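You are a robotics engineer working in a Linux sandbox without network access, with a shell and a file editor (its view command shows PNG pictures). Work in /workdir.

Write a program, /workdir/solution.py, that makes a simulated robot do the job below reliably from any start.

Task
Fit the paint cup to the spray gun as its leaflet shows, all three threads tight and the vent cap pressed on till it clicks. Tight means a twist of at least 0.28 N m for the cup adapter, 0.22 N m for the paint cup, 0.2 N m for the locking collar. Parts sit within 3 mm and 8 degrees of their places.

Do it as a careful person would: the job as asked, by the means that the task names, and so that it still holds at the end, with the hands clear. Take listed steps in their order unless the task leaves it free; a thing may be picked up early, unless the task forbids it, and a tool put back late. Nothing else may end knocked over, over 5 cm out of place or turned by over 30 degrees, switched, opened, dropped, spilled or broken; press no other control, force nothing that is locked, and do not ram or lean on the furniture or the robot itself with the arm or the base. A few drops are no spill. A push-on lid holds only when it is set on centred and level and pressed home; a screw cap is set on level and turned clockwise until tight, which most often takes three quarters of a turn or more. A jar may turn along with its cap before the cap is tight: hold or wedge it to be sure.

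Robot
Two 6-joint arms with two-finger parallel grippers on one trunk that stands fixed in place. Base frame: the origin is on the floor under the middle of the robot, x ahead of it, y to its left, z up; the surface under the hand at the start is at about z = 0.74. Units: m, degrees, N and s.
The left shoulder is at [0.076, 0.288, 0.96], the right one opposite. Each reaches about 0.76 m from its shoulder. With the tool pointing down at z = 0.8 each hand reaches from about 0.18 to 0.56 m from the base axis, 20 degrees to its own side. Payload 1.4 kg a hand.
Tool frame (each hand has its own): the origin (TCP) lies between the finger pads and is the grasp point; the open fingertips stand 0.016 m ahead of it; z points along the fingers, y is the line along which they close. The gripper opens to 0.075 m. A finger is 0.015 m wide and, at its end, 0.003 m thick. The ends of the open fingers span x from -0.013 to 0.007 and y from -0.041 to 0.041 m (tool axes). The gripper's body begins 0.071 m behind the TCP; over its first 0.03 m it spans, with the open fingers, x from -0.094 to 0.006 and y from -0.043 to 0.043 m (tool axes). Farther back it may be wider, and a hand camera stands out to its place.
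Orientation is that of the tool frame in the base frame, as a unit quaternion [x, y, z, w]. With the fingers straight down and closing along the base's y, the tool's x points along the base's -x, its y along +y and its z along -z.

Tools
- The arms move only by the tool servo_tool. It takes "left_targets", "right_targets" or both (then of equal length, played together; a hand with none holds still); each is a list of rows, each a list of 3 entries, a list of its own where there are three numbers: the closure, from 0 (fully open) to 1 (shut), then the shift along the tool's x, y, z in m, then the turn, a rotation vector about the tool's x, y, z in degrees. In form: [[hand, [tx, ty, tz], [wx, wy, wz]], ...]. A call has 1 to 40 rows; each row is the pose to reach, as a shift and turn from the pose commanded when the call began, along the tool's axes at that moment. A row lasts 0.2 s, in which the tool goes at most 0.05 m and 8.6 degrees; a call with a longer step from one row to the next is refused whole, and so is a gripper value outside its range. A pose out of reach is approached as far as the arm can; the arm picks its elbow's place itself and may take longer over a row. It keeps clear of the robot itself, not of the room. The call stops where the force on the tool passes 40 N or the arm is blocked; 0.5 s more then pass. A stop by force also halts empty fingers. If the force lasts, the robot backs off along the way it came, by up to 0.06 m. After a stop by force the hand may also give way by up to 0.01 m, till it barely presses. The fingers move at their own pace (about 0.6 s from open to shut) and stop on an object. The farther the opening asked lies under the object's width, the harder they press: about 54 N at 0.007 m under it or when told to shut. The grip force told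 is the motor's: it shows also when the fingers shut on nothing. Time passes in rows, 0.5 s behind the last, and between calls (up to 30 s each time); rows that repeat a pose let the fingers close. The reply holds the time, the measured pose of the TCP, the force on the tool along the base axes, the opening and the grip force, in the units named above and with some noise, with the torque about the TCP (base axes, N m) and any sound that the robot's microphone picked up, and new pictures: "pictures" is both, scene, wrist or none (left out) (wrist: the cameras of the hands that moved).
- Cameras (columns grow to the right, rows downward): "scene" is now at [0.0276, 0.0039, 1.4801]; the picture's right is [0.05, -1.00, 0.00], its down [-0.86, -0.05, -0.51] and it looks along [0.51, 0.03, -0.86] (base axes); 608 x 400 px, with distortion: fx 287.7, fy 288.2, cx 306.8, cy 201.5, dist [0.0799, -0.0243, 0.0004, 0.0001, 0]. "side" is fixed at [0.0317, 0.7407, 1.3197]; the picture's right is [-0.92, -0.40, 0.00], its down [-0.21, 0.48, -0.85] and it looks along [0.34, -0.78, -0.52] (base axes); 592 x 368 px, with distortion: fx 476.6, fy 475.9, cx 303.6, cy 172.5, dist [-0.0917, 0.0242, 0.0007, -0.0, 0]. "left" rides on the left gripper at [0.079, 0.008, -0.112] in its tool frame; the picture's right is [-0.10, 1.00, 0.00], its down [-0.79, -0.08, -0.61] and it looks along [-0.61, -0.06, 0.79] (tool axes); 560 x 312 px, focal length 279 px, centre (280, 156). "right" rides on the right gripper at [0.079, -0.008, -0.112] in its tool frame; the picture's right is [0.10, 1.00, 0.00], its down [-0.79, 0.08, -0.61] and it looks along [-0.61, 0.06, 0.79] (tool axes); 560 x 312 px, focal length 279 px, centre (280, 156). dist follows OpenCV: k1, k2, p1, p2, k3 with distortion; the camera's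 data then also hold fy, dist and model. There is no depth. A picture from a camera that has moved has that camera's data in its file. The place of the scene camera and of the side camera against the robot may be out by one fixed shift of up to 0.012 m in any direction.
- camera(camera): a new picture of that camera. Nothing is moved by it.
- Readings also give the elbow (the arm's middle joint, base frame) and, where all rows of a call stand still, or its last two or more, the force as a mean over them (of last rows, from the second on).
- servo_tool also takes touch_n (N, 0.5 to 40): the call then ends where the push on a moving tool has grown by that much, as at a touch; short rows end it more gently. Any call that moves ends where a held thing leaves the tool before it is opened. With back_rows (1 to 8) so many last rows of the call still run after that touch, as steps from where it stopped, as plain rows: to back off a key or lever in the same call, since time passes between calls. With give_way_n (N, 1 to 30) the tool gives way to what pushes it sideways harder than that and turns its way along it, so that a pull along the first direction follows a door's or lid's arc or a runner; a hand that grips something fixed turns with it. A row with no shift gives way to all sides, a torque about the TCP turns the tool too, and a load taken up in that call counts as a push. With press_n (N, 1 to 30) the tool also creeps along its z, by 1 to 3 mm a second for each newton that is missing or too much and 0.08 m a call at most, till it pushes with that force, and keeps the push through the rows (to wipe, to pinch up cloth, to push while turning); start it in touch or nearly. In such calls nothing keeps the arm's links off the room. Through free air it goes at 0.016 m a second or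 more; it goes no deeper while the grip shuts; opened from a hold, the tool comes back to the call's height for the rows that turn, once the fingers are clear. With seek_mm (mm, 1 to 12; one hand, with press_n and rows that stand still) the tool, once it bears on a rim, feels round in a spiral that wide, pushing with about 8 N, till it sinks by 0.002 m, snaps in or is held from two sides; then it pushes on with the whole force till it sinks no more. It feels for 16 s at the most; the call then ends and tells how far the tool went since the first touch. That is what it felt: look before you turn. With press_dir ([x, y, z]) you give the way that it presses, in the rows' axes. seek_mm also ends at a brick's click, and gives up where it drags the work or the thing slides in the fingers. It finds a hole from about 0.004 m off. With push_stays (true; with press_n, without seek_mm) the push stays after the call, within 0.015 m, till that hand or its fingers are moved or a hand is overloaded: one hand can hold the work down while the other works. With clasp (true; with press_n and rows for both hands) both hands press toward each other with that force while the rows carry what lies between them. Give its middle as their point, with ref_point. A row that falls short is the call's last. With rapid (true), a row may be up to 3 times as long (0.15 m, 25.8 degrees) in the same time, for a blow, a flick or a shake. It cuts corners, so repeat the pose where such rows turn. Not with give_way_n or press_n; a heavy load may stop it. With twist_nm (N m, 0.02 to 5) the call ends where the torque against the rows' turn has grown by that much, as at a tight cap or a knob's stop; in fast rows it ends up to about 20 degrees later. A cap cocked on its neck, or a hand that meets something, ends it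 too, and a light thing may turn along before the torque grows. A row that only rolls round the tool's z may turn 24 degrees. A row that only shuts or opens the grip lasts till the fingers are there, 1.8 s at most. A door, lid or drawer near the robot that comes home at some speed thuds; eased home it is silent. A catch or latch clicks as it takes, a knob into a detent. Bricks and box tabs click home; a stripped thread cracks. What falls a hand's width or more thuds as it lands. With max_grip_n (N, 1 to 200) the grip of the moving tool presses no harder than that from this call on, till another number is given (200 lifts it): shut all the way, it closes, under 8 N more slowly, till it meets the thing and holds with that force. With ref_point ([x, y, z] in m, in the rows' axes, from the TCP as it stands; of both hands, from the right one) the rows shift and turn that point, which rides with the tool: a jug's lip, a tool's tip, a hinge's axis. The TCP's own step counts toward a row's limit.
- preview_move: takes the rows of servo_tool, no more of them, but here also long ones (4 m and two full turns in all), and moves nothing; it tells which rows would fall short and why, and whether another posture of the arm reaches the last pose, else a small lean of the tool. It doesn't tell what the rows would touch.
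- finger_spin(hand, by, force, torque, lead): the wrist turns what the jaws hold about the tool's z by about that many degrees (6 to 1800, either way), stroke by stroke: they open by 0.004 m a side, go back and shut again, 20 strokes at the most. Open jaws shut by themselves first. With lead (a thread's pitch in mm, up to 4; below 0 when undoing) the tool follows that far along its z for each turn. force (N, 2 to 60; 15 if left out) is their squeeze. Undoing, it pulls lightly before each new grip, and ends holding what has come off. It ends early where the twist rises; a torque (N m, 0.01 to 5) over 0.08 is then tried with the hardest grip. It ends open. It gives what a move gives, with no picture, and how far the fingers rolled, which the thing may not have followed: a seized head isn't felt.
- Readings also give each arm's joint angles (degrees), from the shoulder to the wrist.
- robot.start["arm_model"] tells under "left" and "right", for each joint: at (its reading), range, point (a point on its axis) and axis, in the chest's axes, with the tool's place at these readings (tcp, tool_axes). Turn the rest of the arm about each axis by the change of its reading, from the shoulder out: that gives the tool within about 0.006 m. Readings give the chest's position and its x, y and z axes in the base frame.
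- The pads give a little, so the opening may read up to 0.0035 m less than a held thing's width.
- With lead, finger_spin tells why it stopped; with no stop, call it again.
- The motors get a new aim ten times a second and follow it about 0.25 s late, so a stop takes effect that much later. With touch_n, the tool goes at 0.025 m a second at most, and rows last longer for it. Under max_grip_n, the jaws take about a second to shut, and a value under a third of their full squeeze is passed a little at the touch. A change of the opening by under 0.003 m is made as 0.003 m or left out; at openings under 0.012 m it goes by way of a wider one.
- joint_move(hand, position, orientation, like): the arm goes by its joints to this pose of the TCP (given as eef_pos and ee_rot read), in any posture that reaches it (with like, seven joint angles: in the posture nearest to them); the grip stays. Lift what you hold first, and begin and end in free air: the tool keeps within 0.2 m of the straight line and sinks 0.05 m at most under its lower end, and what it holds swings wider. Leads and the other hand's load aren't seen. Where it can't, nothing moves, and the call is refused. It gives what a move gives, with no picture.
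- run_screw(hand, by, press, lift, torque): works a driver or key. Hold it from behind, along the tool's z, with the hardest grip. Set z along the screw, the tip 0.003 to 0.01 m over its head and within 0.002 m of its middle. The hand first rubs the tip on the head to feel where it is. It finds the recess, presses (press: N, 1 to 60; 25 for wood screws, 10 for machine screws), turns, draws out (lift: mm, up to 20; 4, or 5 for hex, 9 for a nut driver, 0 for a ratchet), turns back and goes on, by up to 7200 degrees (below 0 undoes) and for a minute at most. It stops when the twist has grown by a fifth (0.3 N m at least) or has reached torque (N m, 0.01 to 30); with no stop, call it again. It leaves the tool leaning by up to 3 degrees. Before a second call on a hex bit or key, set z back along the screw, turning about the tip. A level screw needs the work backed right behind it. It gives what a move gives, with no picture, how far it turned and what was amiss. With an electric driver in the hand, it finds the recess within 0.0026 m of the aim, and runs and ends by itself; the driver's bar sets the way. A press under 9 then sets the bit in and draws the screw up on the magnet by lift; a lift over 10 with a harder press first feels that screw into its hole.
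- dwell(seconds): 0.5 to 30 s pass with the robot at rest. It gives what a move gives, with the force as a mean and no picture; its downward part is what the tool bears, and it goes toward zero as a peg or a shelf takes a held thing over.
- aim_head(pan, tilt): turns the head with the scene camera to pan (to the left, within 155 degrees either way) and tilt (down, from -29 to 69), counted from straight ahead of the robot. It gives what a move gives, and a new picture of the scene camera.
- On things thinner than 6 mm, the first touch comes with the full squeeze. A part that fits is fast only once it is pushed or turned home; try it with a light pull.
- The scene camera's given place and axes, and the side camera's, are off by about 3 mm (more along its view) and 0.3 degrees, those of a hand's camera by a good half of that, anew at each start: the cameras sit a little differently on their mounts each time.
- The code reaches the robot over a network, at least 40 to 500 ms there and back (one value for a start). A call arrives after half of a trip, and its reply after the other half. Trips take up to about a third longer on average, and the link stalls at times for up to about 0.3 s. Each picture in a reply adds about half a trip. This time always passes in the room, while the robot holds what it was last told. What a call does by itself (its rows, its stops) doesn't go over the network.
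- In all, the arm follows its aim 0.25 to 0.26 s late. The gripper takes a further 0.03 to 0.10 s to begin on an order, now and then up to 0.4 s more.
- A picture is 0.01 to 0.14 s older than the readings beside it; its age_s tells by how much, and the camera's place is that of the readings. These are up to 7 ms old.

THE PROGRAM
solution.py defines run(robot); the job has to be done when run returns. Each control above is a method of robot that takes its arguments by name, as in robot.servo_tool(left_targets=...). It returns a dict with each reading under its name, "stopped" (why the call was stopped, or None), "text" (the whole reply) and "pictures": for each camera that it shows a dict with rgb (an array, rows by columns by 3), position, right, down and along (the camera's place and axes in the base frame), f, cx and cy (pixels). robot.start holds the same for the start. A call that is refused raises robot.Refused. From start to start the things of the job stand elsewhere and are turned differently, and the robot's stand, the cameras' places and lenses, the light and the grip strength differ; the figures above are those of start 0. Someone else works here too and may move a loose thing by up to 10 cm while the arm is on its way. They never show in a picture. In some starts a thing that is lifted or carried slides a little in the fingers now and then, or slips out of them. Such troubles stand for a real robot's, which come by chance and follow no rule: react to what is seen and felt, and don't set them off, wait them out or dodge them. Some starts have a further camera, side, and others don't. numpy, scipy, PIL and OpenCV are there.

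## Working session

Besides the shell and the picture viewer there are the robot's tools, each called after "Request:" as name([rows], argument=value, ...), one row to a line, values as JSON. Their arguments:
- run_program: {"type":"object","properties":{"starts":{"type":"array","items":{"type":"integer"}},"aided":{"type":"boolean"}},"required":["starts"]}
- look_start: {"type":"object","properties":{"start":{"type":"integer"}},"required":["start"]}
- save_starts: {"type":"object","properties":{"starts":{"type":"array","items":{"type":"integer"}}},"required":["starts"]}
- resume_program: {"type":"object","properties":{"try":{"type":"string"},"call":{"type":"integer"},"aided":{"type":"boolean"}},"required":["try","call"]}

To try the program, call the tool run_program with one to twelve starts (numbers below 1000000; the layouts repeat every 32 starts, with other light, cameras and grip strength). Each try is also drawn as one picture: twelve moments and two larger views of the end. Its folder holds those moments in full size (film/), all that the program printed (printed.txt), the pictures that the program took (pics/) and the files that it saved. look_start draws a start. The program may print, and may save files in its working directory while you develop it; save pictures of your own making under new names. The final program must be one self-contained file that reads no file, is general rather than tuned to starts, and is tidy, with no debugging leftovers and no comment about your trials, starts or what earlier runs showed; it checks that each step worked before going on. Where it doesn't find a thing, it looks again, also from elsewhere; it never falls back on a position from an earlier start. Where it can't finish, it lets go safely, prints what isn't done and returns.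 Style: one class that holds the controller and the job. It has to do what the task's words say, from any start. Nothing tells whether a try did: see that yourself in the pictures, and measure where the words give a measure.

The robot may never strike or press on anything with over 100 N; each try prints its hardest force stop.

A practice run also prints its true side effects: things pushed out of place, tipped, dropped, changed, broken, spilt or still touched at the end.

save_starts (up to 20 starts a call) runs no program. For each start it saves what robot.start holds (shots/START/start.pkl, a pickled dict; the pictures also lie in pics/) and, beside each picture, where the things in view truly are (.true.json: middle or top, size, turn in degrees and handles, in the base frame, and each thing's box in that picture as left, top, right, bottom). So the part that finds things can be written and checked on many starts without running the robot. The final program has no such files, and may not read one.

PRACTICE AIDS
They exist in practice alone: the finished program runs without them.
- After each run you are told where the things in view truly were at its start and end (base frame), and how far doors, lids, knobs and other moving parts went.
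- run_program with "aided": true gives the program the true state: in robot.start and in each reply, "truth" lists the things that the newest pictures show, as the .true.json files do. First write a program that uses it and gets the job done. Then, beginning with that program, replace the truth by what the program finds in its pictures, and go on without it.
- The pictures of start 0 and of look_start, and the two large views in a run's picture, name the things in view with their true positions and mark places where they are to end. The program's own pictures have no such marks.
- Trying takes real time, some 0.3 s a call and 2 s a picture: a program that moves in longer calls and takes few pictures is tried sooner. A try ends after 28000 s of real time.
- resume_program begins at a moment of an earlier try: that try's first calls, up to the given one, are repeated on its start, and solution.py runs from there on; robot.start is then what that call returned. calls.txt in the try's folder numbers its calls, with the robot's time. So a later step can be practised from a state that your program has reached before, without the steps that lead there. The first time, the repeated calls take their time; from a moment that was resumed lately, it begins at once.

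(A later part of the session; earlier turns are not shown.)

```bash
cd /workdir && cat parts.py det.py devj.py full.py
```

```text
from vis import *

# ---------------------------------------------------------------- the kit, in the leaflet's order
# Colours are ranges of hue (degrees), saturation and brightness.
ANY = (-999, 999)
RED, ORANGE = ((-15, 17), (0.4, 9), ANY), ((16, 33), (0.52, 9), ANY)
BRASS, YELLOW = ((27, 50), (0.6, 9), ANY), ((39, 62), (0.54, 9), ANY)
GREEN, BLUE = ((68, 150), (0.25, 9), ANY), ((205, 245), (0.3, 9), ANY)
WHITE, GREY, BLACK = (ANY, (-9, 0.24), (0.45, 9)), (ANY, (-9, 0.2), (0.12, 0.78)), (ANY, (-9, 0.4), (-9, 0.36))
WOOD, STEEL = ((22, 48), (0.22, 0.62), (0.2, 9)), (ANY, (-9, 0.25), ANY)
PINCH = np.array([-0.001, 0.0, 0.010])
FINGER_CORNERS = np.array([[0.006, 0, 0.016], [-0.007, 0, 0.016], [0.007, 0, 0], [-0.02, 0, -0.003]])


def ways_to_pinch(shape, bands, lowest):
    """Grips on a part: the radius pinched, the fingers' angle to its axis, the level on that axis between
    the pads, how long the line of contact is, and whether the fingertips stay high enough to seat the part."""
    rows = []
    for number, (radius, low, high) in enumerate(bands):
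        band, shut, opened = np.arange(low, high + 1e-6, 0.0005), *hand_balls(2 * radius + np.array([0.002, 0.012]))
        for pitch in range(-180, 180, 5):
            up = pointing(0, pitch)[2]
            least = lowest + ((PINCH - FINGER_CORNERS) @ up).max()
            for level in least + np.arange(-25, 15) * max(0.0015, (high - low) / 9):
                x, _, z = (PINCH + (band - level)[:, None] * up).T
                contact = 0.0005 * ((x > -0.008) & (x < 0.006) & (z > -0.012) & (z < 0.0155)).sum()
                thing = body(shape, PINCH - level * up, up)
                if contact >= 0.004 and all((distance(thing, balls) - HAND_BALLS[:, 3]).min() > room
                                            for balls, room in ((shut, 0), (opened, 0.003))):
                    rows.append((radius, pitch, level, contact, number == 0 and level >= least and abs(pitch) <= 90))
    return np.rec.fromrecords(rows, names="radius, pitch, level, contact, seats")


def part(colour, profile, seat, entry, bands, lowest, proud=0, twist=0.0, turns=0, clicks=False):
    """Lengths in mm. The part's foot is `seat` over the inlet's boss when home, `entry` where it meets its mate,
    and `proud` of its seat before it is screwed or pressed. Bands to pinch are radius, from and to; these and
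    the `lowest` the fingertips may go count from the foot."""
    shape = solid(profile, colour)
    return Record(shape=shape, seat=seat / 1000, entry=(entry - seat) / 1000, proud=proud / 1000, twist=twist,
                  turns=turns, clicks=clicks, grips=ways_to_pinch(shape, np.array(bands) / 1000, lowest / 1000))


BOSS = solid([(0, -11), (10.8, -11), (10.8, 0), (0, 0)], RED)
SPIGOT = solid([(3.4, 0), (6, 0), (6, 14.6), (4.8, 16), (3.4, 16)], STEEL)
PARTS = {
    "sealing ring": part(GREEN, [(6.1, 0), (10.9, 0), (10.9, 8), (6.1, 8)],
                         seat=0, entry=16, bands=[(10.9, 0, 8)], lowest=1.2),
    "cup adapter": part(BRASS, [(6.3, 0), (13.4, 0), (13.4, 14), (9.3, 14), (9.3, 26), (6.3, 26)],
                        seat=8, entry=16, bands=[(13.4, 0, 14)], lowest=2, proud=3, twist=0.28, turns=3),
    "plug filter": part(ORANGE, [(0, 0), (4.9, 0), (6, 1.1), (6, 3.8), (6, 10), (6, 14), (6, 20.2), (6, 22.9),
                                 (4.9, 24), (0, 24)],
                        seat=22, entry=34, bands=[(6, 1, 23)], lowest=13),
    "paint cup": part(GREY, [(9.4, 0), (13.1, 0), (13.1, 12.3), (25.7, 22.3), (25.7, 62), (22.9, 62), (22.9, 22.6),
                             (9.4, 20)],
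                      seat=22, entry=34, bands=[(25.7, 23, 62)], lowest=26, proud=4, twist=0.22, turns=2),
    "cup liner": part(WHITE, [(0, 0), (20.7, 0), (22.7, 2), (22.7, 36), (26, 36), (26, 45), (20.1, 45), (20.1, 3),
                              (0, 3)],
                      seat=48, entry=84, bands=[(26, 36, 45)], lowest=35),
    "paint strainer": part(YELLOW, [(16.7, 0), (19.8, 0), (19.8, 8.8), (25.9, 8.8), (25.9, 17), (16.7, 17)],
                           seat=84.2, entry=93, bands=[(25.9, 8.8, 17)], lowest=8),
    "cup lid": part(BLUE, [(0, 0), (16.3, 0), (16.3, 6), (25.9, 6), (25.9, 9.8), (10.7, 9.8), (10.7, 20.5),
                           (5.5, 20.5), (5.5, 27.7), (4.6, 29), (0, 29)],
                    seat=95.2, entry=101.2, bands=[(10.7, 9.8, 20.5), (25.9, 6, 10)], lowest=11.5),
    "locking collar": part(BLACK, [(26.5, 0), (29.1, 0), (29.1, 37), (17.7, 37), (17.7, 32.5), (26.5, 32.5)],
                           seat=72.5, entry=105, bands=[(29.1, 0, 37)], lowest=4, proud=6, twist=0.2, turns=2),
    "vent cap": part(RED, [(5.8, 0), (9.9, 0), (9.9, 11.8), (8, 14), (0, 14), (0, 11), (5.8, 11)],
                     seat=115.7, entry=124.2, bands=[(9.9, 0, 12)], lowest=2, proud=3, clicks=True),
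}
from parts import *
from slf import *

# ---------------------------------------------------------------- finding things on the table
TABLE_HEIGHT, BOARD_THICKNESS, INLET_OVER_BOARD = 0.74, 0.009, 0.114
BOARD_LOW, BOARD_HIGH = np.array([-0.15, -0.349]), np.array([0.11, 0.351])
SURE, LIKELY, POSSIBLE = 0.55, 0.38, 0.2
GRID_X, GRID_Y = np.arange(0.1, 0.85, 0.004), np.arange(-0.6, 0.66, 0.004)


def table_grid(height):
    return np.column_stack(combinations(GRID_X, GRID_Y, [height]))


def votes(views, points, layer, sights=None):
    """The mean, over the views that show them, of a picture layer's values at points."""
    total, weight = np.zeros(len(points)), np.full(len(points), 0.7)
    for view, seen in zip(views, sights or [in_sight(view, points) for view in views]):
        column, row = np.clip(np.round(project(view, points[seen])), 0, np.array(view.rgb.shape[1::-1]) - 1).astype(int).T
        nearness = 0.3 / np.maximum(np.linalg.norm(points[seen] - view.eye, axis=1), 0.2)
        total[seen] += nearness * layer(view)[row, column]
        weight[seen] += nearness
    return total / weight


def peaks(points, scores, radius, count):
    """The best separate spots of a map over the table's grid."""
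    scores = cv2.GaussianBlur(scores.reshape(len(GRID_X), -1), (0, 0), 0.5 * radius / 0.004).ravel()
    found, least = [], 0.2 * scores.max()
    while len(found) < count and scores.max() > least:
        found.append(points[scores.argmax()])
        scores[np.linalg.norm(points - found[-1], axis=1) < radius + 0.007] = 0
    return found


def best_views(thing, views, count):
    """The views that show most of a body, and from nearest."""
    around = middle(thing) + 0.7 * thing.shape.reach * np.r_[np.eye(3), -np.eye(3)[:2]]
    worth = np.array([in_sight(view, around).mean() ** 2 / np.linalg.norm(view.eye - around[0]) for view in views])
    return [views[i] for i in np.argsort(-worth)[:count] if worth[i] > 0.4]


def find_inlet(views):
    """The gun's inlet, near the middle of its red body, and how well the pictures bear it out."""
    points, found = table_grid(TABLE_HEIGHT + 0.1), []
    centre = peaks(points, votes(views, points, lambda view: colour_map(view, RED)), 0.04, 1)[0]
    for x, y in zip(*combinations([-0.02, 0, 0.02], [-0.03, -0.01, 0.01, 0.03])):
        things = [body(shape, centre + [x, y, 0.023]) for shape in (BOSS, SPIGOT)]
        near = best_views(things[1], views, 6)
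        found.append((search(things, near, 0.016) if len(near) > 1 else 0.0, things, near))
    _, things, near = max(found, key=lambda one: one[0])
    seen = group(things, 0.003, 0.3)
    fit([seen], near)
    return things[0], seen.support


def find_heading(views, inlet):
    """How the board is turned about the inlet: wood shows inside its rim and not outside."""
    share, headings = np.linspace(0, 1, 30)[:, None], np.radians(np.arange(-180, 180, 0.4))
    corners, contrast = np.array([[0, 0], [0, 1], [1, 1], [1, 0]]), 0
    rim = np.vstack([a + share * (b - a) for a, b in zip(corners, np.roll(corners, 1, axis=0))])
    for margin in (0.002, -0.002, 0.006, -0.006):
        flat = BOARD_LOW + margin + rim * (BOARD_HIGH - BOARD_LOW - 2 * margin)
        points = inlet.origin + np.c_[flat, np.full(len(flat), -INLET_OVER_BOARD)] @ about(2, -headings)
        wood = votes(views, points.reshape(-1, 3), lambda view: colour_map(view, WOOD))
        contrast = contrast + np.sign(margin) * wood.reshape(len(headings), -1).mean(1)
    return headings[contrast.argmax()]


def find_leaflet(points, foot):
    """A slab for the leaflet that leans behind the board, from the keypoints on it."""
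    x, y, z = (points - foot).T
    points = points[(x > 0.12) & (x < 0.36) & (np.abs(y) < 0.4) & (z > 0.01) & (z < 0.3)] - foot
    terms, plane = np.c_[np.ones(len(points)), points[:, 1:]], np.array([0.14, 0.0, 0.5])
    ends = np.array([-0.4, 0.4])
    if len(points) > 25:
        plane[0] += np.median(points[:, 0] - terms @ plane)
        for scale in np.geomspace(0.02, 0.003, 8):
            weight = 1 / (1 + ((points[:, 0] - terms @ plane) / scale) ** 2)
            plane = np.linalg.lstsq(terms * weight[:, None], points[:, 0] * weight, rcond=None)[0]
        ends = np.percentile(points[weight > 0.3, 1], [98, 2]) + [-0.42, 0.42]
    normal, sideways = unit(np.r_[1, -plane[1:]]), unit(np.array([plane[1], 1, 0]))
    return box((0, ends[0], -0.02), (0.05, ends[1], 0.3), foot + [plane[0], 0, 0],
               np.c_[normal, sideways, np.cross(normal, sideways)])


def rim_points(thing):
    """Points round a body's outer corners."""
    corners = thing.shape.corners[(thing.shape.normals[:, 0] > -0.5) & (thing.shape.corners[:, 0] > 0)]
    index, angle = combinations(np.arange(len(corners)), np.linspace(0, 2 * np.pi, 12, endpoint=False))
    local = np.c_[corners[index, :1] * np.c_[np.cos(angle), np.sin(angle)], corners[index, 1]]
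    return thing.origin + local @ np.array([*across(thing.axis), thing.axis])


def height_over_ground(thing, board):
    """How far a body is over the board or, beside that, over the table."""
    local = (rim_points(thing) - board.centre) @ board.axes
    beside = (np.abs(local[:, :2]) > board.half[:2] - 0.001).any(1)
    return (local[:, 2] - board.half[2] + BOARD_THICKNESS * beside).min()


def posed(shape, place, axis, board=None):
    """A body with its middle at a place; with a board, let down onto that or onto the table."""
    thing = body(shape, place - shape.middle * axis, axis)
    if board:
        thing.origin[2] -= height_over_ground(thing, board)
    return thing


def afloat(thing, board, tolerance):
    return 10 * max(0, abs(height_over_ground(thing, board)) - tolerance) if board else 0


def cone(axis, degrees, count):
    u, v = across(axis)
    return [rot(np.radians(degrees) * (np.cos(a) * u + np.sin(a) * v)) @ axis
            for a in np.linspace(0, 2 * np.pi, count, endpoint=False)]


def tilted(shape, *tilts):
    """Axes all round at these tilts, the closer together the bigger the part."""
    return [axis for tilt in tilts if tilt <= 90 or not shape.two_way
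            for axis in cone(UP, tilt, 1 + int((8 + shape.reach / 0.0025) * np.sin(np.radians(tilt))))]


def try_axes(shape, place, axes, views, span, board, others):
    """Bodies near a place with each of these axes, the one that suits the views best first."""
    found = [posed(shape, place, axis, board) for axis in axes]
    for thing in found:
        thing.score = search([thing], views, span, others) - afloat(thing, board, 0.006)
    return sorted(found, key=lambda thing: -thing.score)


def rating(thing, views, others):
    found = [response(thing, view, others, 1) for view in views]
    return sum(one[0].max() for one in found) / (sum(0.85 * one[1] + 0.15 * one[2] for one in found) + 10)


def settle_on(thing, views, board, others):
    """Refine a roughly placed body, and rate how well it suits the views."""
    for degrees in (0, 16, 9, 5):
        axes = cone(thing.axis, degrees, 6 if degrees else 1)
        near = try_axes(thing.shape, middle(thing), axes, views, 0.006, board, others)[0]
        thing = near if not degrees or near.score > thing.score else thing
    fit([group([thing], 0.003, 8)], views, (3, 2, 2, 1.5), others)
    overlap = max((-distance(other, rim_points(thing)).min() for other in others), default=0)
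    thing.score = (rating(thing, views, others) - afloat(thing, board, 0.004) - 100 * max(0, overlap - 0.002)
                   + 0.015 * (thing.axis[2] - 1))
    return thing


def tinted(view, colour):
    """Per pixel, how much of a colour shows there on something that is not a plain surface."""
    if "busy" not in view.maps:
        grey, patch = np.log(cv2.GaussianBlur(view.image.mean(2), (0, 0), 1.0) + 15), np.ones((11, 11))
        view.maps["busy"] = np.clip((cv2.dilate(grey, patch) - cv2.erode(grey, patch) - 0.06) / 0.15, 0, 1)
    return np.log1p(20 * cv2.dilate(cv2.blur(colour_map(view, colour) * view.maps["busy"], (3, 3)), np.ones((3, 3))))


def likely_spots(shape, views, blocks, others):
    """Free places on the table, those with most of a part's colour first."""
    board = blocks[0]
    points = table_grid(board.centre[2] + board.half[2] + 0.004)
    beside = (np.abs((points - board.centre) @ board.axes) - board.half)[:, :2].max(1)
    room = np.minimum.reduce([box_distance(block, points) for block in blocks[1:]] + [
        np.linalg.norm((points - middle(other))[:, :2], axis=1) - 0.8 * other.shape.radius for other in others])
    free = (beside < 0.14) & (room > 0.6 * min(shape.radius, shape.middle))
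    points[:, 2] += 0.8 * shape.middle - 0.004 - BOARD_THICKNESS * np.clip(0.5 + beside / 0.03, 0, 1)
    scores = np.zeros(len(points))
    scores[free] = votes(views, points[free], lambda view: tinted(view, shape.colour)) * (1 - 2 * np.maximum(beside[free], 0))
    return peaks(points, scores, shape.radius, 70)


def find_part(shape, spots, views, board, others):
    """The best pose for a part near one of the spots: standing, leaning, lying or upside down; or None."""
    found, fallen = [], tilted(shape, 62, 90, 180)
    for axes, some in ((tilted(shape, 0, 18, 34, 120, 150) + fallen, spots[:1]), ([UP], spots[1:]),
                       (cone(UP, 24, 5), spots[1:40]), (fallen, spots[1:8]), (fallen, spots[8:30])):
        tried = []
        for spot in some:
            near = best_views(posed(shape, spot, UP), views, 3)
            ranked = try_axes(shape, spot, axes if len(near) > 1 else [], near, 0.007 + 0.5 * shape.reach, board, others)
            for low, high in ((0.7, 2), (-0.7, 0.7), (-2, -0.7)):
                tried += [thing for thing in ranked if low < thing.axis[2] <= high][:2]
        for thing in sorted(tried, key=lambda thing: -thing.score)[:5]:
            near = best_views(thing, views, 5)
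            found += [settle_on(thing, near, board, others)] if len(near) > 1 else []
        if any(thing.score > SURE for thing in found):
            break
    return max(found, key=lambda thing: thing.score, default=None)
from job import *
import pickle, os, json, copy, time, traceback
from PIL import Image
np.set_printoptions(precision=1,suppress=True,linewidth=200)
def truth_body(name,t,axis=UP):
    sh=PARTS[name].shape; return body(sh,np.array(t['centre'])-sh.middle*np.array(axis),axis)
def leaflet_block(t):
    x,y,z=t['centre']; ax=about(2,np.radians(t['yaw']+90)); foot=np.array([x,y,0.74])-ax@[0.0965,0,0]
    return box((0,-0.21,0),(0.05,0.21,0.3),foot,ax@about(1,np.radians(27)))
def draw(view,things,nudge=0,size=240,others=(),half=None,at=None):
    t=things[0]; at=middle(t) if at is None else at; c=project(view,at+nudge); half=(half or t.shape.reach*1.15)*view.focal/max(0.05,(at-view.eye)@view.axes[:,2])*(1+0.25*np.linalg.norm((c-view.centre)/view.focal)); s=size/2/half
    M=np.array([[-s,0,size/2+s*c[0]],[0,-s,size/2+s*c[1]]]) if view.camera in SIDE else np.array([[s,0,size/2-s*c[0]],[0,s,size/2-s*c[1]]])
    im=cv2.warpAffine(view.rgb,M,(size,size),flags=cv2.INTER_CUBIC); im=(255*(im/255.)**0.7).astype(np.uint8)
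    for t in things:
        e=seen_outline(t,view,[o for o in list(things)+list(others) if o is not t]); uv=(project(view,t.origin+e.points+nudge))@M[:,:2].T+M[:,2]
        for p,r in zip(uv,e.rim): cv2.circle(im,(int(round(p[0]*8)),int(round(p[1]*8))),5,(255,0,255) if r else (0,255,255),-1,8,3)
    return im
def sheet(ims,n=6,name='/workdir/tmp/m.png'):
    ims=list(ims)
    if not ims: return
    while len(ims)%n: ims.append(ims[0]*0)
    Image.fromarray(np.vstack([np.hstack(ims[i:i+n]) for i in range(0,len(ims),n)])).save(name)
SHAPES={'boss':BOSS,'spigot':SPIGOT,**{k:v.shape for k,v in PARTS.items()}}
class P(pickle.Pickler):
    def persistent_id(s,o):
        if isinstance(o,Record):
            for k,v in SHAPES.items():
                if o is v: return k
class U(pickle.Unpickler):
    def persistent_load(s,k): return SHAPES[k]
def dump(o,f):
    with open(f,'wb') as g: P(g).dump(o)
def undump(f):
    with open(f,'rb') as g: return U(g).load()
def revive(v):
    if isinstance(v.rgb,bytes): v.rgb=cv2.imdecode(np.frombuffer(v.rgb,np.uint8),1)
    v.image=cv2.GaussianBlur(v.rgb.astype(np.float32),(0,0),0.6); v.maps={}; return v
def short(k): return k.split()[-1]
NOISE=('left_','right_','clock','chest','head','left joints allow','right joints allow','hardest press','stops so far')
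class Dev(SprayGunJob):
    def __init__(s,robot):
        super().__init__(robot); s.T={}; s.n=0; s.ims=[]; s.views=[]; s.calls=[]; s.f=open('log.txt','w'); s.truth(); s.name=None; s.t0=time.time()
    def truth(s):
        for t in s.reply.get('truth',[]): s.T[t['name']]={**t,'n':s.n}
    def say(s,*a): print(f"[{s.n} {s.reply['clock']:.0f}]",*a,file=s.f,flush=True)
    def call(s,c,**k):
        r=super().call(c,**k); s.n+=1; s.truth(); s.calls.append((c,k,{a:b for a,b in r.items() if a not in('pictures','truth')},dict(s.aim)))
        t=[l for l in r['text'].split('\n') if l.strip() and not l.startswith(NOISE)]
        if t: s.say('   >',' | '.join(t)[:400])
        return r
    def preview(s,rows):
        t=super().preview(rows); s.n+=1; s.calls.append(('preview',rows,dict(s.calls[-1][2] if s.calls else {}),dict(s.aim)))
        if 'short by' in t: s.say('   PREVIEW',' | '.join(l for l in t.split('\n') if l.strip() and not l.startswith(NOISE))[:300])
        return t
    def view(s,c,p):
        v=super().view(c,p); v.eye0=v.eye; v.n=s.n; w=copy.copy(v); w.stack=[copy.copy(t) for t in s.stack]; w.held={h:t and s.in_hand(h) for h,t in s.held.items()}; del w.image,w.maps; w.T=dict(s.T); w.name=s.name
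        w.rgb=cv2.imencode('.png',v.rgb)[1].tobytes(); w.loose={k:body(t.shape,t.origin,t.axis) for k,t in s.loose.items()}; s.views.append(w); return v
    def pic(s,im,text):
        cv2.putText(im,text,(2,12),0,0.42,(255,255,0)); s.ims.append(im)
    def off(s,name,t):
        if name not in s.T or 'spray gun' not in s.T: return ''
        return f"vs truth {((middle(t)-s.stack[0].origin)-(np.array(s.T[name]['centre'])-s.T['spray gun']['centre']-[0,0.017,0.046]))*1000} tilt {s.T[name]['tilt']} age {s.n-s.T[name]['n']}"
    def note(s,what,*a):
        if what=='inlet': s.say(what,a[0].origin*1000,'sup %.2f'%a[1],a[2],{h:np.degrees(e[:6]) for h,e in s.errors.items()})
        elif what=='spot':
            name,t,vs,near=a
            if t is None: return s.say('spot',short(name),'NONE',len(vs))
            s.say('close' if near else 'spot',short(name),'%.2f'%t.score,(middle(t)-s.stack[0].origin)*1000,'tilt %.0f'%degrees_between(t.axis,UP),s.off(name,t))
            if near:
                for v in vs: s.pic(draw(v,[t],size=200,half=t.shape.reach*1.4),f'{s.n} close {t.score:.2f}')
        elif what=='gone':
            if a[1]<0.4: s.say(what,short(a[0]),'%.2f'%a[1])
        elif what=='later':
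            if a[2]<60: s.say(what,short(a[0]),'%.1f'%a[1],a[2])
        elif what=='plan':
            name,h,w,c,ax,g=a; s.say(what,short(name),h,'pitch %d level %.1f contact %.1f cost %.1f'%(w.pitch,w.level*1000,w.contact*1000,c),'z',ax[:,2]*100,'' if g is None else f'GOAL {(middle(g)-s.stack[0].origin)*1000} {g.axis*100}')
        elif what=='sight':
            sc,g,vs=a; s.say(what,'%.2f sup %.2f'%(sc,g.support),'moved',(g.pivot-g.first_pivot)*1000,'own',(g.pivot-vs[0].eye)*1000); s.pic(draw(vs[0],g.things[::-1],size=200,half=g.things[-1].shape.reach*1.4),f'{s.n} sight {sc:.2f}')
        elif what=='grip':
            h,tr=a; i=int(np.argmax([t[0] for t in tr])); d=(middle(tr[i][1])-middle(s.in_hand(h)))*1000; s.gripnote=f"own {tr[i][0]:.2f} {(0,-8,8,-16,16,-24,24)[i]} {np.linalg.norm(d):.1f}"
        elif what=='line':
            name,gs,vs,h=a; t=gs[1].things[0]; side,ht,lean=s.offset(name,t)
            s.say(what,short(name),s.gripnote,'sup %.2f %.2f'%(gs[0].support,gs[1].support),'at',(side+ht*UP)*1000,'lean %.1f'%lean,'gun',np.degrees(s.stack[0].axis[:2]),s.off(name,t))
            for v in vs: s.pic(draw(v,gs[1].things+s.stack,size=200,at=gs[1].things[0].origin,half=max(0.025,gs[1].things[0].shape.reach*1.2)),f'{s.n} {short(name)}')
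        elif what=='inspect':
            name,gs,vs,sc=a; t=gs[1].things[0]; side,ht,lean=s.offset(name,t)
            s.say(what,short(name),'%.2f sup %.2f %.2f'%(sc,gs[0].support,gs[1].support),'at',(side+ht*UP)*1000,'lean %.1f'%lean,'gun',np.degrees(s.stack[0].axis[:2]),s.off(name,t))
            for v in vs: s.pic(draw(v,[t]+s.stack,size=200,half=max(0.025,t.shape.reach*1.3)),f'{s.n} insp {sc:.2f}')
        elif what=='turning': p=a[0]; s.say(what,p.hand,'pitch',p.pitch,'level %.1f'%(p.level*1000),'arc',p.arc)
        else: s.say(what,*a)
    def show(s,h,tag=''):
        p,R=s.read_pose(h); r=s.reply; x=''
        if s.held[h]: x=(s.in_hand(h).origin-s.seat(s.held[h].name).origin)*1000
        s.say(tag,'part',x,'tcp',s.pose(h)[0]*1000,'lag',(p-s.aim[h][0])*1000,'F',r[h+'_ft_force'],'T',r[h+'_torque'],'w',r[h+'_grip_width'],r[h+'_finger_force'])
    def fit_part(s,name):
        s.name=name; s.checkpoint(); s.say('====',name,'real %.0f'%(time.time()-s.t0)); return super().fit_part(name)
    def checkpoint(s,**extra):
        dump(({k:v for k,v in vars(s).items() if k not in('robot','reply','ims','views','calls','f','t0')},extra),f'cp{s.n}.pkl')
    def restore(s,f):
        d,extra=undump(f); vars(s).update(d); return extra
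    def close(s):
        dump(s.views,'views.pkl'); pickle.dump(s.calls,open('calls.pkl','wb'))
        for i in range(0,len(s.ims),35): sheet(s.ims[i:i+35],7,f'sheet{i//35}.png')
    def go(s,f=None):
        try: (f or s.run)()
        except BaseException: s.say('CRASH',traceback.format_exc()); raise
        finally: s.say('END real %.0f'%(time.time()-s.t0)); s.close()
from devj import *
def run(robot):
    Dev(robot).go()
```

```bash
cd /workdir && cat geo.py slf.py
```

```text
from contextlib import suppress
from types import SimpleNamespace as Record

import cv2
import numpy as np
from scipy.spatial.transform import Rotation

UP = np.array([0.0, 0.0, 1.0])
SIDE = {"left": 1, "right": -1}
OTHER = {"left": "right", "right": "left"}
OPEN = 0.075
JOINTS = [0, 1, 3, 4, 5, 6]
JOINT_LOW = np.radians([-148, -88, 2, -88, 2, -118])
JOINT_HIGH = np.radians([173, 118, 175, 88, 178, 118])
SHOULDER_OUT, UPPER_ARM, FOREARM, WRIST = 0.02, 0.264, np.array([0.245, 0.0, 0.06]), 0.074
TCP_FROM_WRIST = np.array([0.044, 0.0, 0.1663])
LEVEL_TOOL = np.array([[0.0, 0.0, 1.0], [0.0, 1.0, 0.0], [-1.0, 0.0, 0.0]])


# ---------------------------------------------------------------- geometry

def unit(v):
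    return v / (np.linalg.norm(v, axis=-1, keepdims=True) + 1e-12)


def across(axis):
    """Two unit vectors at right angles to the axis and to each other."""
    u = unit(np.cross([0.0, 1.0, 0.0] if abs(axis[1]) < 0.9 else [1.0, 0.0, 0.0], axis))
    return u, np.cross(axis, u)


def rot(vector):
    return Rotation.from_rotvec(vector).as_matrix()


def log(matrix):
    return Rotation.from_matrix(matrix).as_rotvec()


def swing(a, b):
    """The rotation vector that takes direction a to direction b the shortest way."""
    normal = np.cross(a, b)
    return unit(normal) * np.arctan2(np.linalg.norm(normal), a @ b)


def degrees_between(a, b):
    return np.degrees(np.linalg.norm(swing(a, b)) if a @ b > -0.9999 else np.pi)


def about(index, angle):
    """Rotation matrices about one of the base axes, for any array of angles."""
    cos, sin = np.cos(angle), np.sin(angle)
    matrix = np.zeros(np.shape(angle) + (3, 3))
    i, j = (index + 1) % 3, (index + 2) % 3
    matrix[..., index, index] = 1
    matrix[..., i, i], matrix[..., i, j], matrix[..., j, i], matrix[..., j, j] = cos, -sin, sin, cos
    return matrix


def pointing(yaw, tilt, roll=0.0):
    """Tool axes with the fingers tilted from straight down toward a heading (degrees)."""
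    yaw, tilt, roll = np.radians(np.broadcast_arrays(yaw, tilt, roll))
    return about(2, yaw) @ about(1, np.pi - tilt) @ about(2, roll)


def combinations(*values):
    return [grid.ravel() for grid in np.meshgrid(*values, indexing="ij")]


def box(low, high, origin=np.zeros(3), axes=np.eye(3)):
    low, high = np.array(low), np.array(high)
    return Record(centre=origin + axes @ (low + high) / 2, half=(high - low) / 2, axes=axes)


def box_distance(block, points):
    beyond = np.abs((points - block.centre) @ block.axes) - block.half
    return np.linalg.norm(np.maximum(beyond, 0), axis=-1) + np.minimum(beyond.max(-1), 0)


def segment_distance(a, b, points):
    share = np.clip(((points - a) * (b - a)).sum(-1) / ((b - a) ** 2).sum(-1), 0, 1)
    return np.linalg.norm(points - a - share[..., None] * (b - a), axis=-1)


# ---------------------------------------------------------------- the arms

def arm_base(side):
    return np.array([0.06, 0.3 * side, 0.96])


def forward(side, q):
    """TCP, tool axes, joint places and joint axes for joint angles (any batch)."""
    yaw = about(2, -side * q[..., 0])
    upper = yaw @ about(1, q[..., 1])
    fore = upper @ about(1, q[..., 2] - np.pi / 2)
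    wrist = fore @ about(1, q[..., 3])
    bent = wrist @ about(2, side * (q[..., 4] - np.pi / 2))
    axes = bent @ about(0, -side * q[..., 5]) @ LEVEL_TOOL
    shoulder = arm_base(side) + SHOULDER_OUT * yaw[..., 0]
    elbow = shoulder + UPPER_ARM * upper[..., 2]
    knuckle = elbow + fore @ FOREARM
    centre = knuckle + WRIST * wrist[..., 0]
    places = np.stack([arm_base(side) + 0 * elbow, shoulder, elbow, knuckle, centre, centre], -2)
    hinges = np.stack([-side * yaw[..., 2], yaw[..., 1], yaw[..., 1], yaw[..., 1], side * wrist[..., 2],
                       -side * bent[..., 0]], -2)
    return centre + axes @ TCP_FROM_WRIST, axes, places, hinges


def inverse(side, place, axes):
    """Joint angles for tool poses (any batch); beyond the arm's length the elbow reads zero."""
    centre = place - axes @ TCP_FROM_WRIST - arm_base(side)
    yaw = np.arctan2(centre[..., 1], centre[..., 0])
    local = about(2, -yaw) @ axes @ LEVEL_TOOL.T
    pitch = np.arctan2(-local[..., 2, 0], local[..., 0, 0])
    bend = np.arcsin(np.clip(local[..., 1, 0], -1, 1))
    roll = np.arctan2(-local[..., 1, 2], local[..., 1, 1])
    out = np.hypot(centre[..., 0], centre[..., 1]) - SHOULDER_OUT - WRIST * np.cos(pitch)
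    height = centre[..., 2] + WRIST * np.sin(pitch)
    length, crook = np.linalg.norm(FOREARM), np.arctan2(FOREARM[2], FOREARM[0])
    cos = (out ** 2 + height ** 2 - UPPER_ARM ** 2 - length ** 2) / (2 * UPPER_ARM * length)
    fold = np.arccos(np.clip(cos, -1, 1))
    lean = np.arctan2(out, height) - np.arctan2(length * np.sin(fold), UPPER_ARM + length * np.cos(fold))
    elbow = np.where(cos < 1, fold + crook, 0.0)
    return np.stack([-side * yaw, lean, elbow, pitch - lean - elbow + np.pi / 2, np.pi / 2 + side * bend,
                     -side * roll], -1)


def finger_back(z):
    return np.interp(z, [-0.053, -0.038, -0.025, -0.003, 0.016], [-0.095, -0.06, -0.04, -0.02, -0.007])


def finger_thickness(z):
    return np.interp(z, [-0.05, -0.018, 0.0, 0.016], [0.024, 0.009, 0.005, 0.003])


def make_hand_balls():
    """Balls that cover a hand: rows of x, y, z, radius in tool axes, and the share of the opening added to y."""
    rows = []
    for z in (0.0145, 0.0105, 0.006, 0.001, -0.005, -0.012, -0.02, -0.029, -0.039, -0.05):
        radius = finger_thickness(z) / 2
        front, back = (0.005 if z > 0.012 else 0.007) - radius, finger_back(z) + radius
        for x in np.linspace(back, front, 2 + int((front - back) / (2.6 * radius))):
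            rows += [(x, side * radius, z, radius, side / 2) for side in (-1, 1)]
    for x in np.linspace(-0.088, -0.004, 5):
        rows += [(x, y, -0.074, 0.015, 0) for y in np.linspace(-0.049, 0.049, 5)]
    rows += [(x, 0, -0.12, 0.009, 0) for x in (0.0, 0.02, 0.04, 0.06)] + [(0.082, 0, -0.118, 0.024, 0)]
    rows += [(-0.044, 0, z, 0.035, 0) for z in (-0.105, -0.135, -0.166)]
    return np.array(rows)


HAND_BALLS = make_hand_balls()
LINK_SHARES = np.array([[0, 0, 0, 1, 1, 0], [0, 0, 0, 1, 0, 0], [0, 0, 1, 4, 0, 0], [0, 0, 2, 3, 0, 0],
                        [0, 0, 3, 2, 0, 0], [0, 0, 4, 1, 0, 0], [0, 0, 1, 0, 0, 0]], float)
BALL_RADII = np.r_[HAND_BALLS[:, 3], np.full(len(LINK_SHARES), 0.045)]
FINGERTIPS = np.r_[HAND_BALLS[:, 2] > 0, np.zeros(len(LINK_SHARES), bool)]


def hand_balls(width):
    return HAND_BALLS[:, :3] + np.multiply.outer(width, np.outer(HAND_BALLS[:, 4], [0, 1, 0]))


def arm_balls(side, q, width):
    """Centres of the balls that cover a hand and its forearm."""
    place, axes, joints, _ = forward(side, q)
    hand = place[..., None, :] + hand_balls(width) @ np.swapaxes(axes, -1, -2)
    return np.concatenate([hand, LINK_SHARES / LINK_SHARES.sum(1, keepdims=True) @ joints], -2)
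from vis import *

# ---------------------------------------------------------------- what the readings are out by
# An arm's error model: six joint offsets, the camera's turn and shift on its mount,
# the give of four joints under gravity, and a shift of the whole arm.
ERROR_SPREAD = np.r_[np.radians([0.5, 0.7, 0.7, 3, 3, 3, 0.2, 0.2, 0.2]), [0.0015] * 3,
                     np.radians([0.02, 0.02, 0.1, 0.2]), [0.003] * 3]
JOINT_GIVE = np.radians([0, 0.06, 0.03, 0.28, 1.0, 0])
LINK_WEIGHTS = 9.81 * np.array([1.5, 1.0, 0.4, 0.4, 0.8])
ZEROED_AT = np.radians([0, 28, 92, 62, 90, 0])


def gravity_torques(side, q):
    _, axes, places, hinges = forward(side, q)
    centres = np.r_[(places[1:4] + places[2:5]) / 2, [places[5], places[5] + 0.04 * axes[:, 2]]]
    moments = [LINK_WEIGHTS[j - 1:] @ (centres[j - 1:] - places[j]) for j in range(1, 6)]
    return np.r_[0, (np.cross(moments, -UP) * hinges[1:]).sum(1)]


def joint_errors(side, q, errors):
    return errors[:6] + (JOINT_GIVE + np.r_[0, errors[12:16], 0]) * gravity_torques(side, q)


def arm_shift(side, errors):
    return forward(side, ZEROED_AT)[0] - forward(side, ZEROED_AT + errors[:6])[0] + errors[16:]


def corrected(side, q, errors, place, axes):
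    """The true pose of a frame on the hand that is read at this place with these axes."""
    read_place, read_axes = forward(side, q)[:2]
    true_place, true_axes = forward(side, q + joint_errors(side, q, errors))[:2]
    turn = true_axes @ read_axes.T
    return true_place + turn @ (place - read_place) + arm_shift(side, errors), turn @ axes


def place_camera(view, errors):
    """Set a hand camera's true pose; returns how that pose changes with the error model."""
    side = SIDE[view.camera]
    _, tool, places, hinges = forward(side, view.q + joint_errors(side, view.q, errors))
    eye, axes = corrected(side, view.q, errors, view.read_eye, view.read_axes)
    view.eye, view.axes = eye + tool @ errors[9:12], axes @ rot(errors[6:9])
    change = np.zeros((6, len(errors)))
    change[:3, :6], change[3:, :6] = np.cross(hinges, view.eye - places).T, hinges.T
    change[3:, 6:9], change[:3, 9:12], change[:3, 16:] = view.axes, tool, np.eye(3)
    change[:, 12:16] = change[:, 1:5] * gravity_torques(side, view.q)[1:5]
    home, _, places, hinges = forward(side, ZEROED_AT + errors[:6])
    change[:3, :6] -= np.cross(hinges, home - places).T
    return change


def matched_rays(views):
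    """Pairs of rays to the same keypoint: the two views, the two rays and the keypoint's blur."""
    sift, found = cv2.SIFT_create(contrastThreshold=0.015, enable_precise_upscale=True), []
    for view in views:
        keys, words = sift.detectAndCompute(cv2.cvtColor(view.rgb, cv2.COLOR_RGB2GRAY), past_hands(view))
        if len(keys) < 10:
            found.append(None)
            continue
        pixels = np.array([key.pt for key in keys])
        rays = unit(np.c_[(pixels - view.centre) / view.focal, np.ones(len(keys))])
        found.append((np.sqrt(words / words.sum(1, keepdims=True)), rays, np.array([key.size for key in keys])))
    rows = []
    for a, b in zip(*np.triu_indices(len(views), 1)):
        if found[a] and found[b]:
            likeness = found[a][0] @ found[b][0].T
            i, j = np.arange(len(likeness)), likeness.argmax(1)
            second = np.partition(likeness, -2, axis=1)[:, -2]
            sure = (likeness.argmax(0)[j] == i) & (1 - likeness[i, j] < 0.64 * (1 - second))
            i, j = i[sure], j[sure]
            rows.append(np.c_[np.full(len(i), a), np.full(len(i), b), found[a][1][i], found[b][1][j],
                              np.hypot(1, np.hypot(found[a][2][i], found[b][2][j]) / 8)])
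    rows = np.vstack(rows)
    return rows[:, 0].astype(int), rows[:, 1].astype(int), rows[:, 2:5], rows[:, 5:8], rows[:, 8]


def past_hands(view):
    """Mask of a picture without the hands in it."""
    height, width = view.rgb.shape[:2]
    pixels = np.column_stack(combinations(np.arange(2, width, 4), np.arange(2, height, 4)))
    rays = np.c_[(pixels - view.centre) / view.focal, np.ones(len(pixels))] @ view.axes.T
    free = in_sight(view, view.eye + 0.3 * rays).reshape(width // 4, -1).T.astype(np.uint8)
    return cv2.erode(cv2.resize(free, (width, height), interpolation=cv2.INTER_NEAREST), np.ones((9, 9)))


def calibrate(views):
    """Both arms' error models, such that the rays to every keypoint meet; and the points where they do."""
    a, b, ray_a, ray_b, blur = matched_rays(views)
    errors, prior = np.zeros((2, len(ERROR_SPREAD))), np.tile(ERROR_SPREAD, 2) ** -2.0
    arms = [list(SIDE).index(view.camera) for view in views]
    for step in range(30):
        change = np.zeros((len(views), 6) + errors.shape)
        for k, (view, arm) in enumerate(zip(views, arms)):
            change[k, :, arm] = place_camera(view, errors[arm])
        change = change.reshape(len(views), 6, -1)
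        eyes, axes = np.array([view.eye for view in views]), np.array([view.axes for view in views])
        da, db = np.einsum("nij,nj->ni", axes[a], ray_a), np.einsum("nij,nj->ni", axes[b], ray_b)
        base = eyes[b] - eyes[a]
        normal, ga, gb = np.cross(da, db), np.cross(db, base), np.cross(base, da)
        size = np.sqrt((ga ** 2).sum(1) + (gb ** 2).sum(1)) + 1e-9
        miss = (base * normal).sum(1) / size
        share = (miss / size)[:, None]
        by_base = normal - share * (np.cross(ga, db) + np.cross(da, gb))
        by_a, by_b = np.cross(da, ga - share * np.cross(gb, base)), np.cross(db, gb - share * np.cross(base, ga))
        pixels = views[0].focal / blur
        slope = (np.einsum("ni,nij->nj", np.c_[-by_base, by_a], change[a])
                 + np.einsum("ni,nij->nj", np.c_[by_base, by_b], change[b])) * (pixels / size)[:, None]
        miss, scale = miss * pixels, max(0.3, 15 * 0.75 ** step)
        weight = 0.3 / scale ** 2 / (1 + (miss / scale) ** 2) ** (1 if step < 8 else 2)
        errors -= np.linalg.solve((slope.T * weight) @ slope + np.diag(prior),
                                  slope.T @ (weight * miss) + prior * errors.ravel()).reshape(2, -1)
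    ranges = (np.cross(base, db) * normal).sum(1) / ((normal ** 2).sum(1) + 1e-12)
    good = (np.abs(miss) < 0.6) & (ranges > 0.05) & (np.linalg.norm(normal, axis=1) > 0.12)
    return dict(zip(SIDE, errors)), (eyes[a] + ranges[:, None] * da)[good]
```

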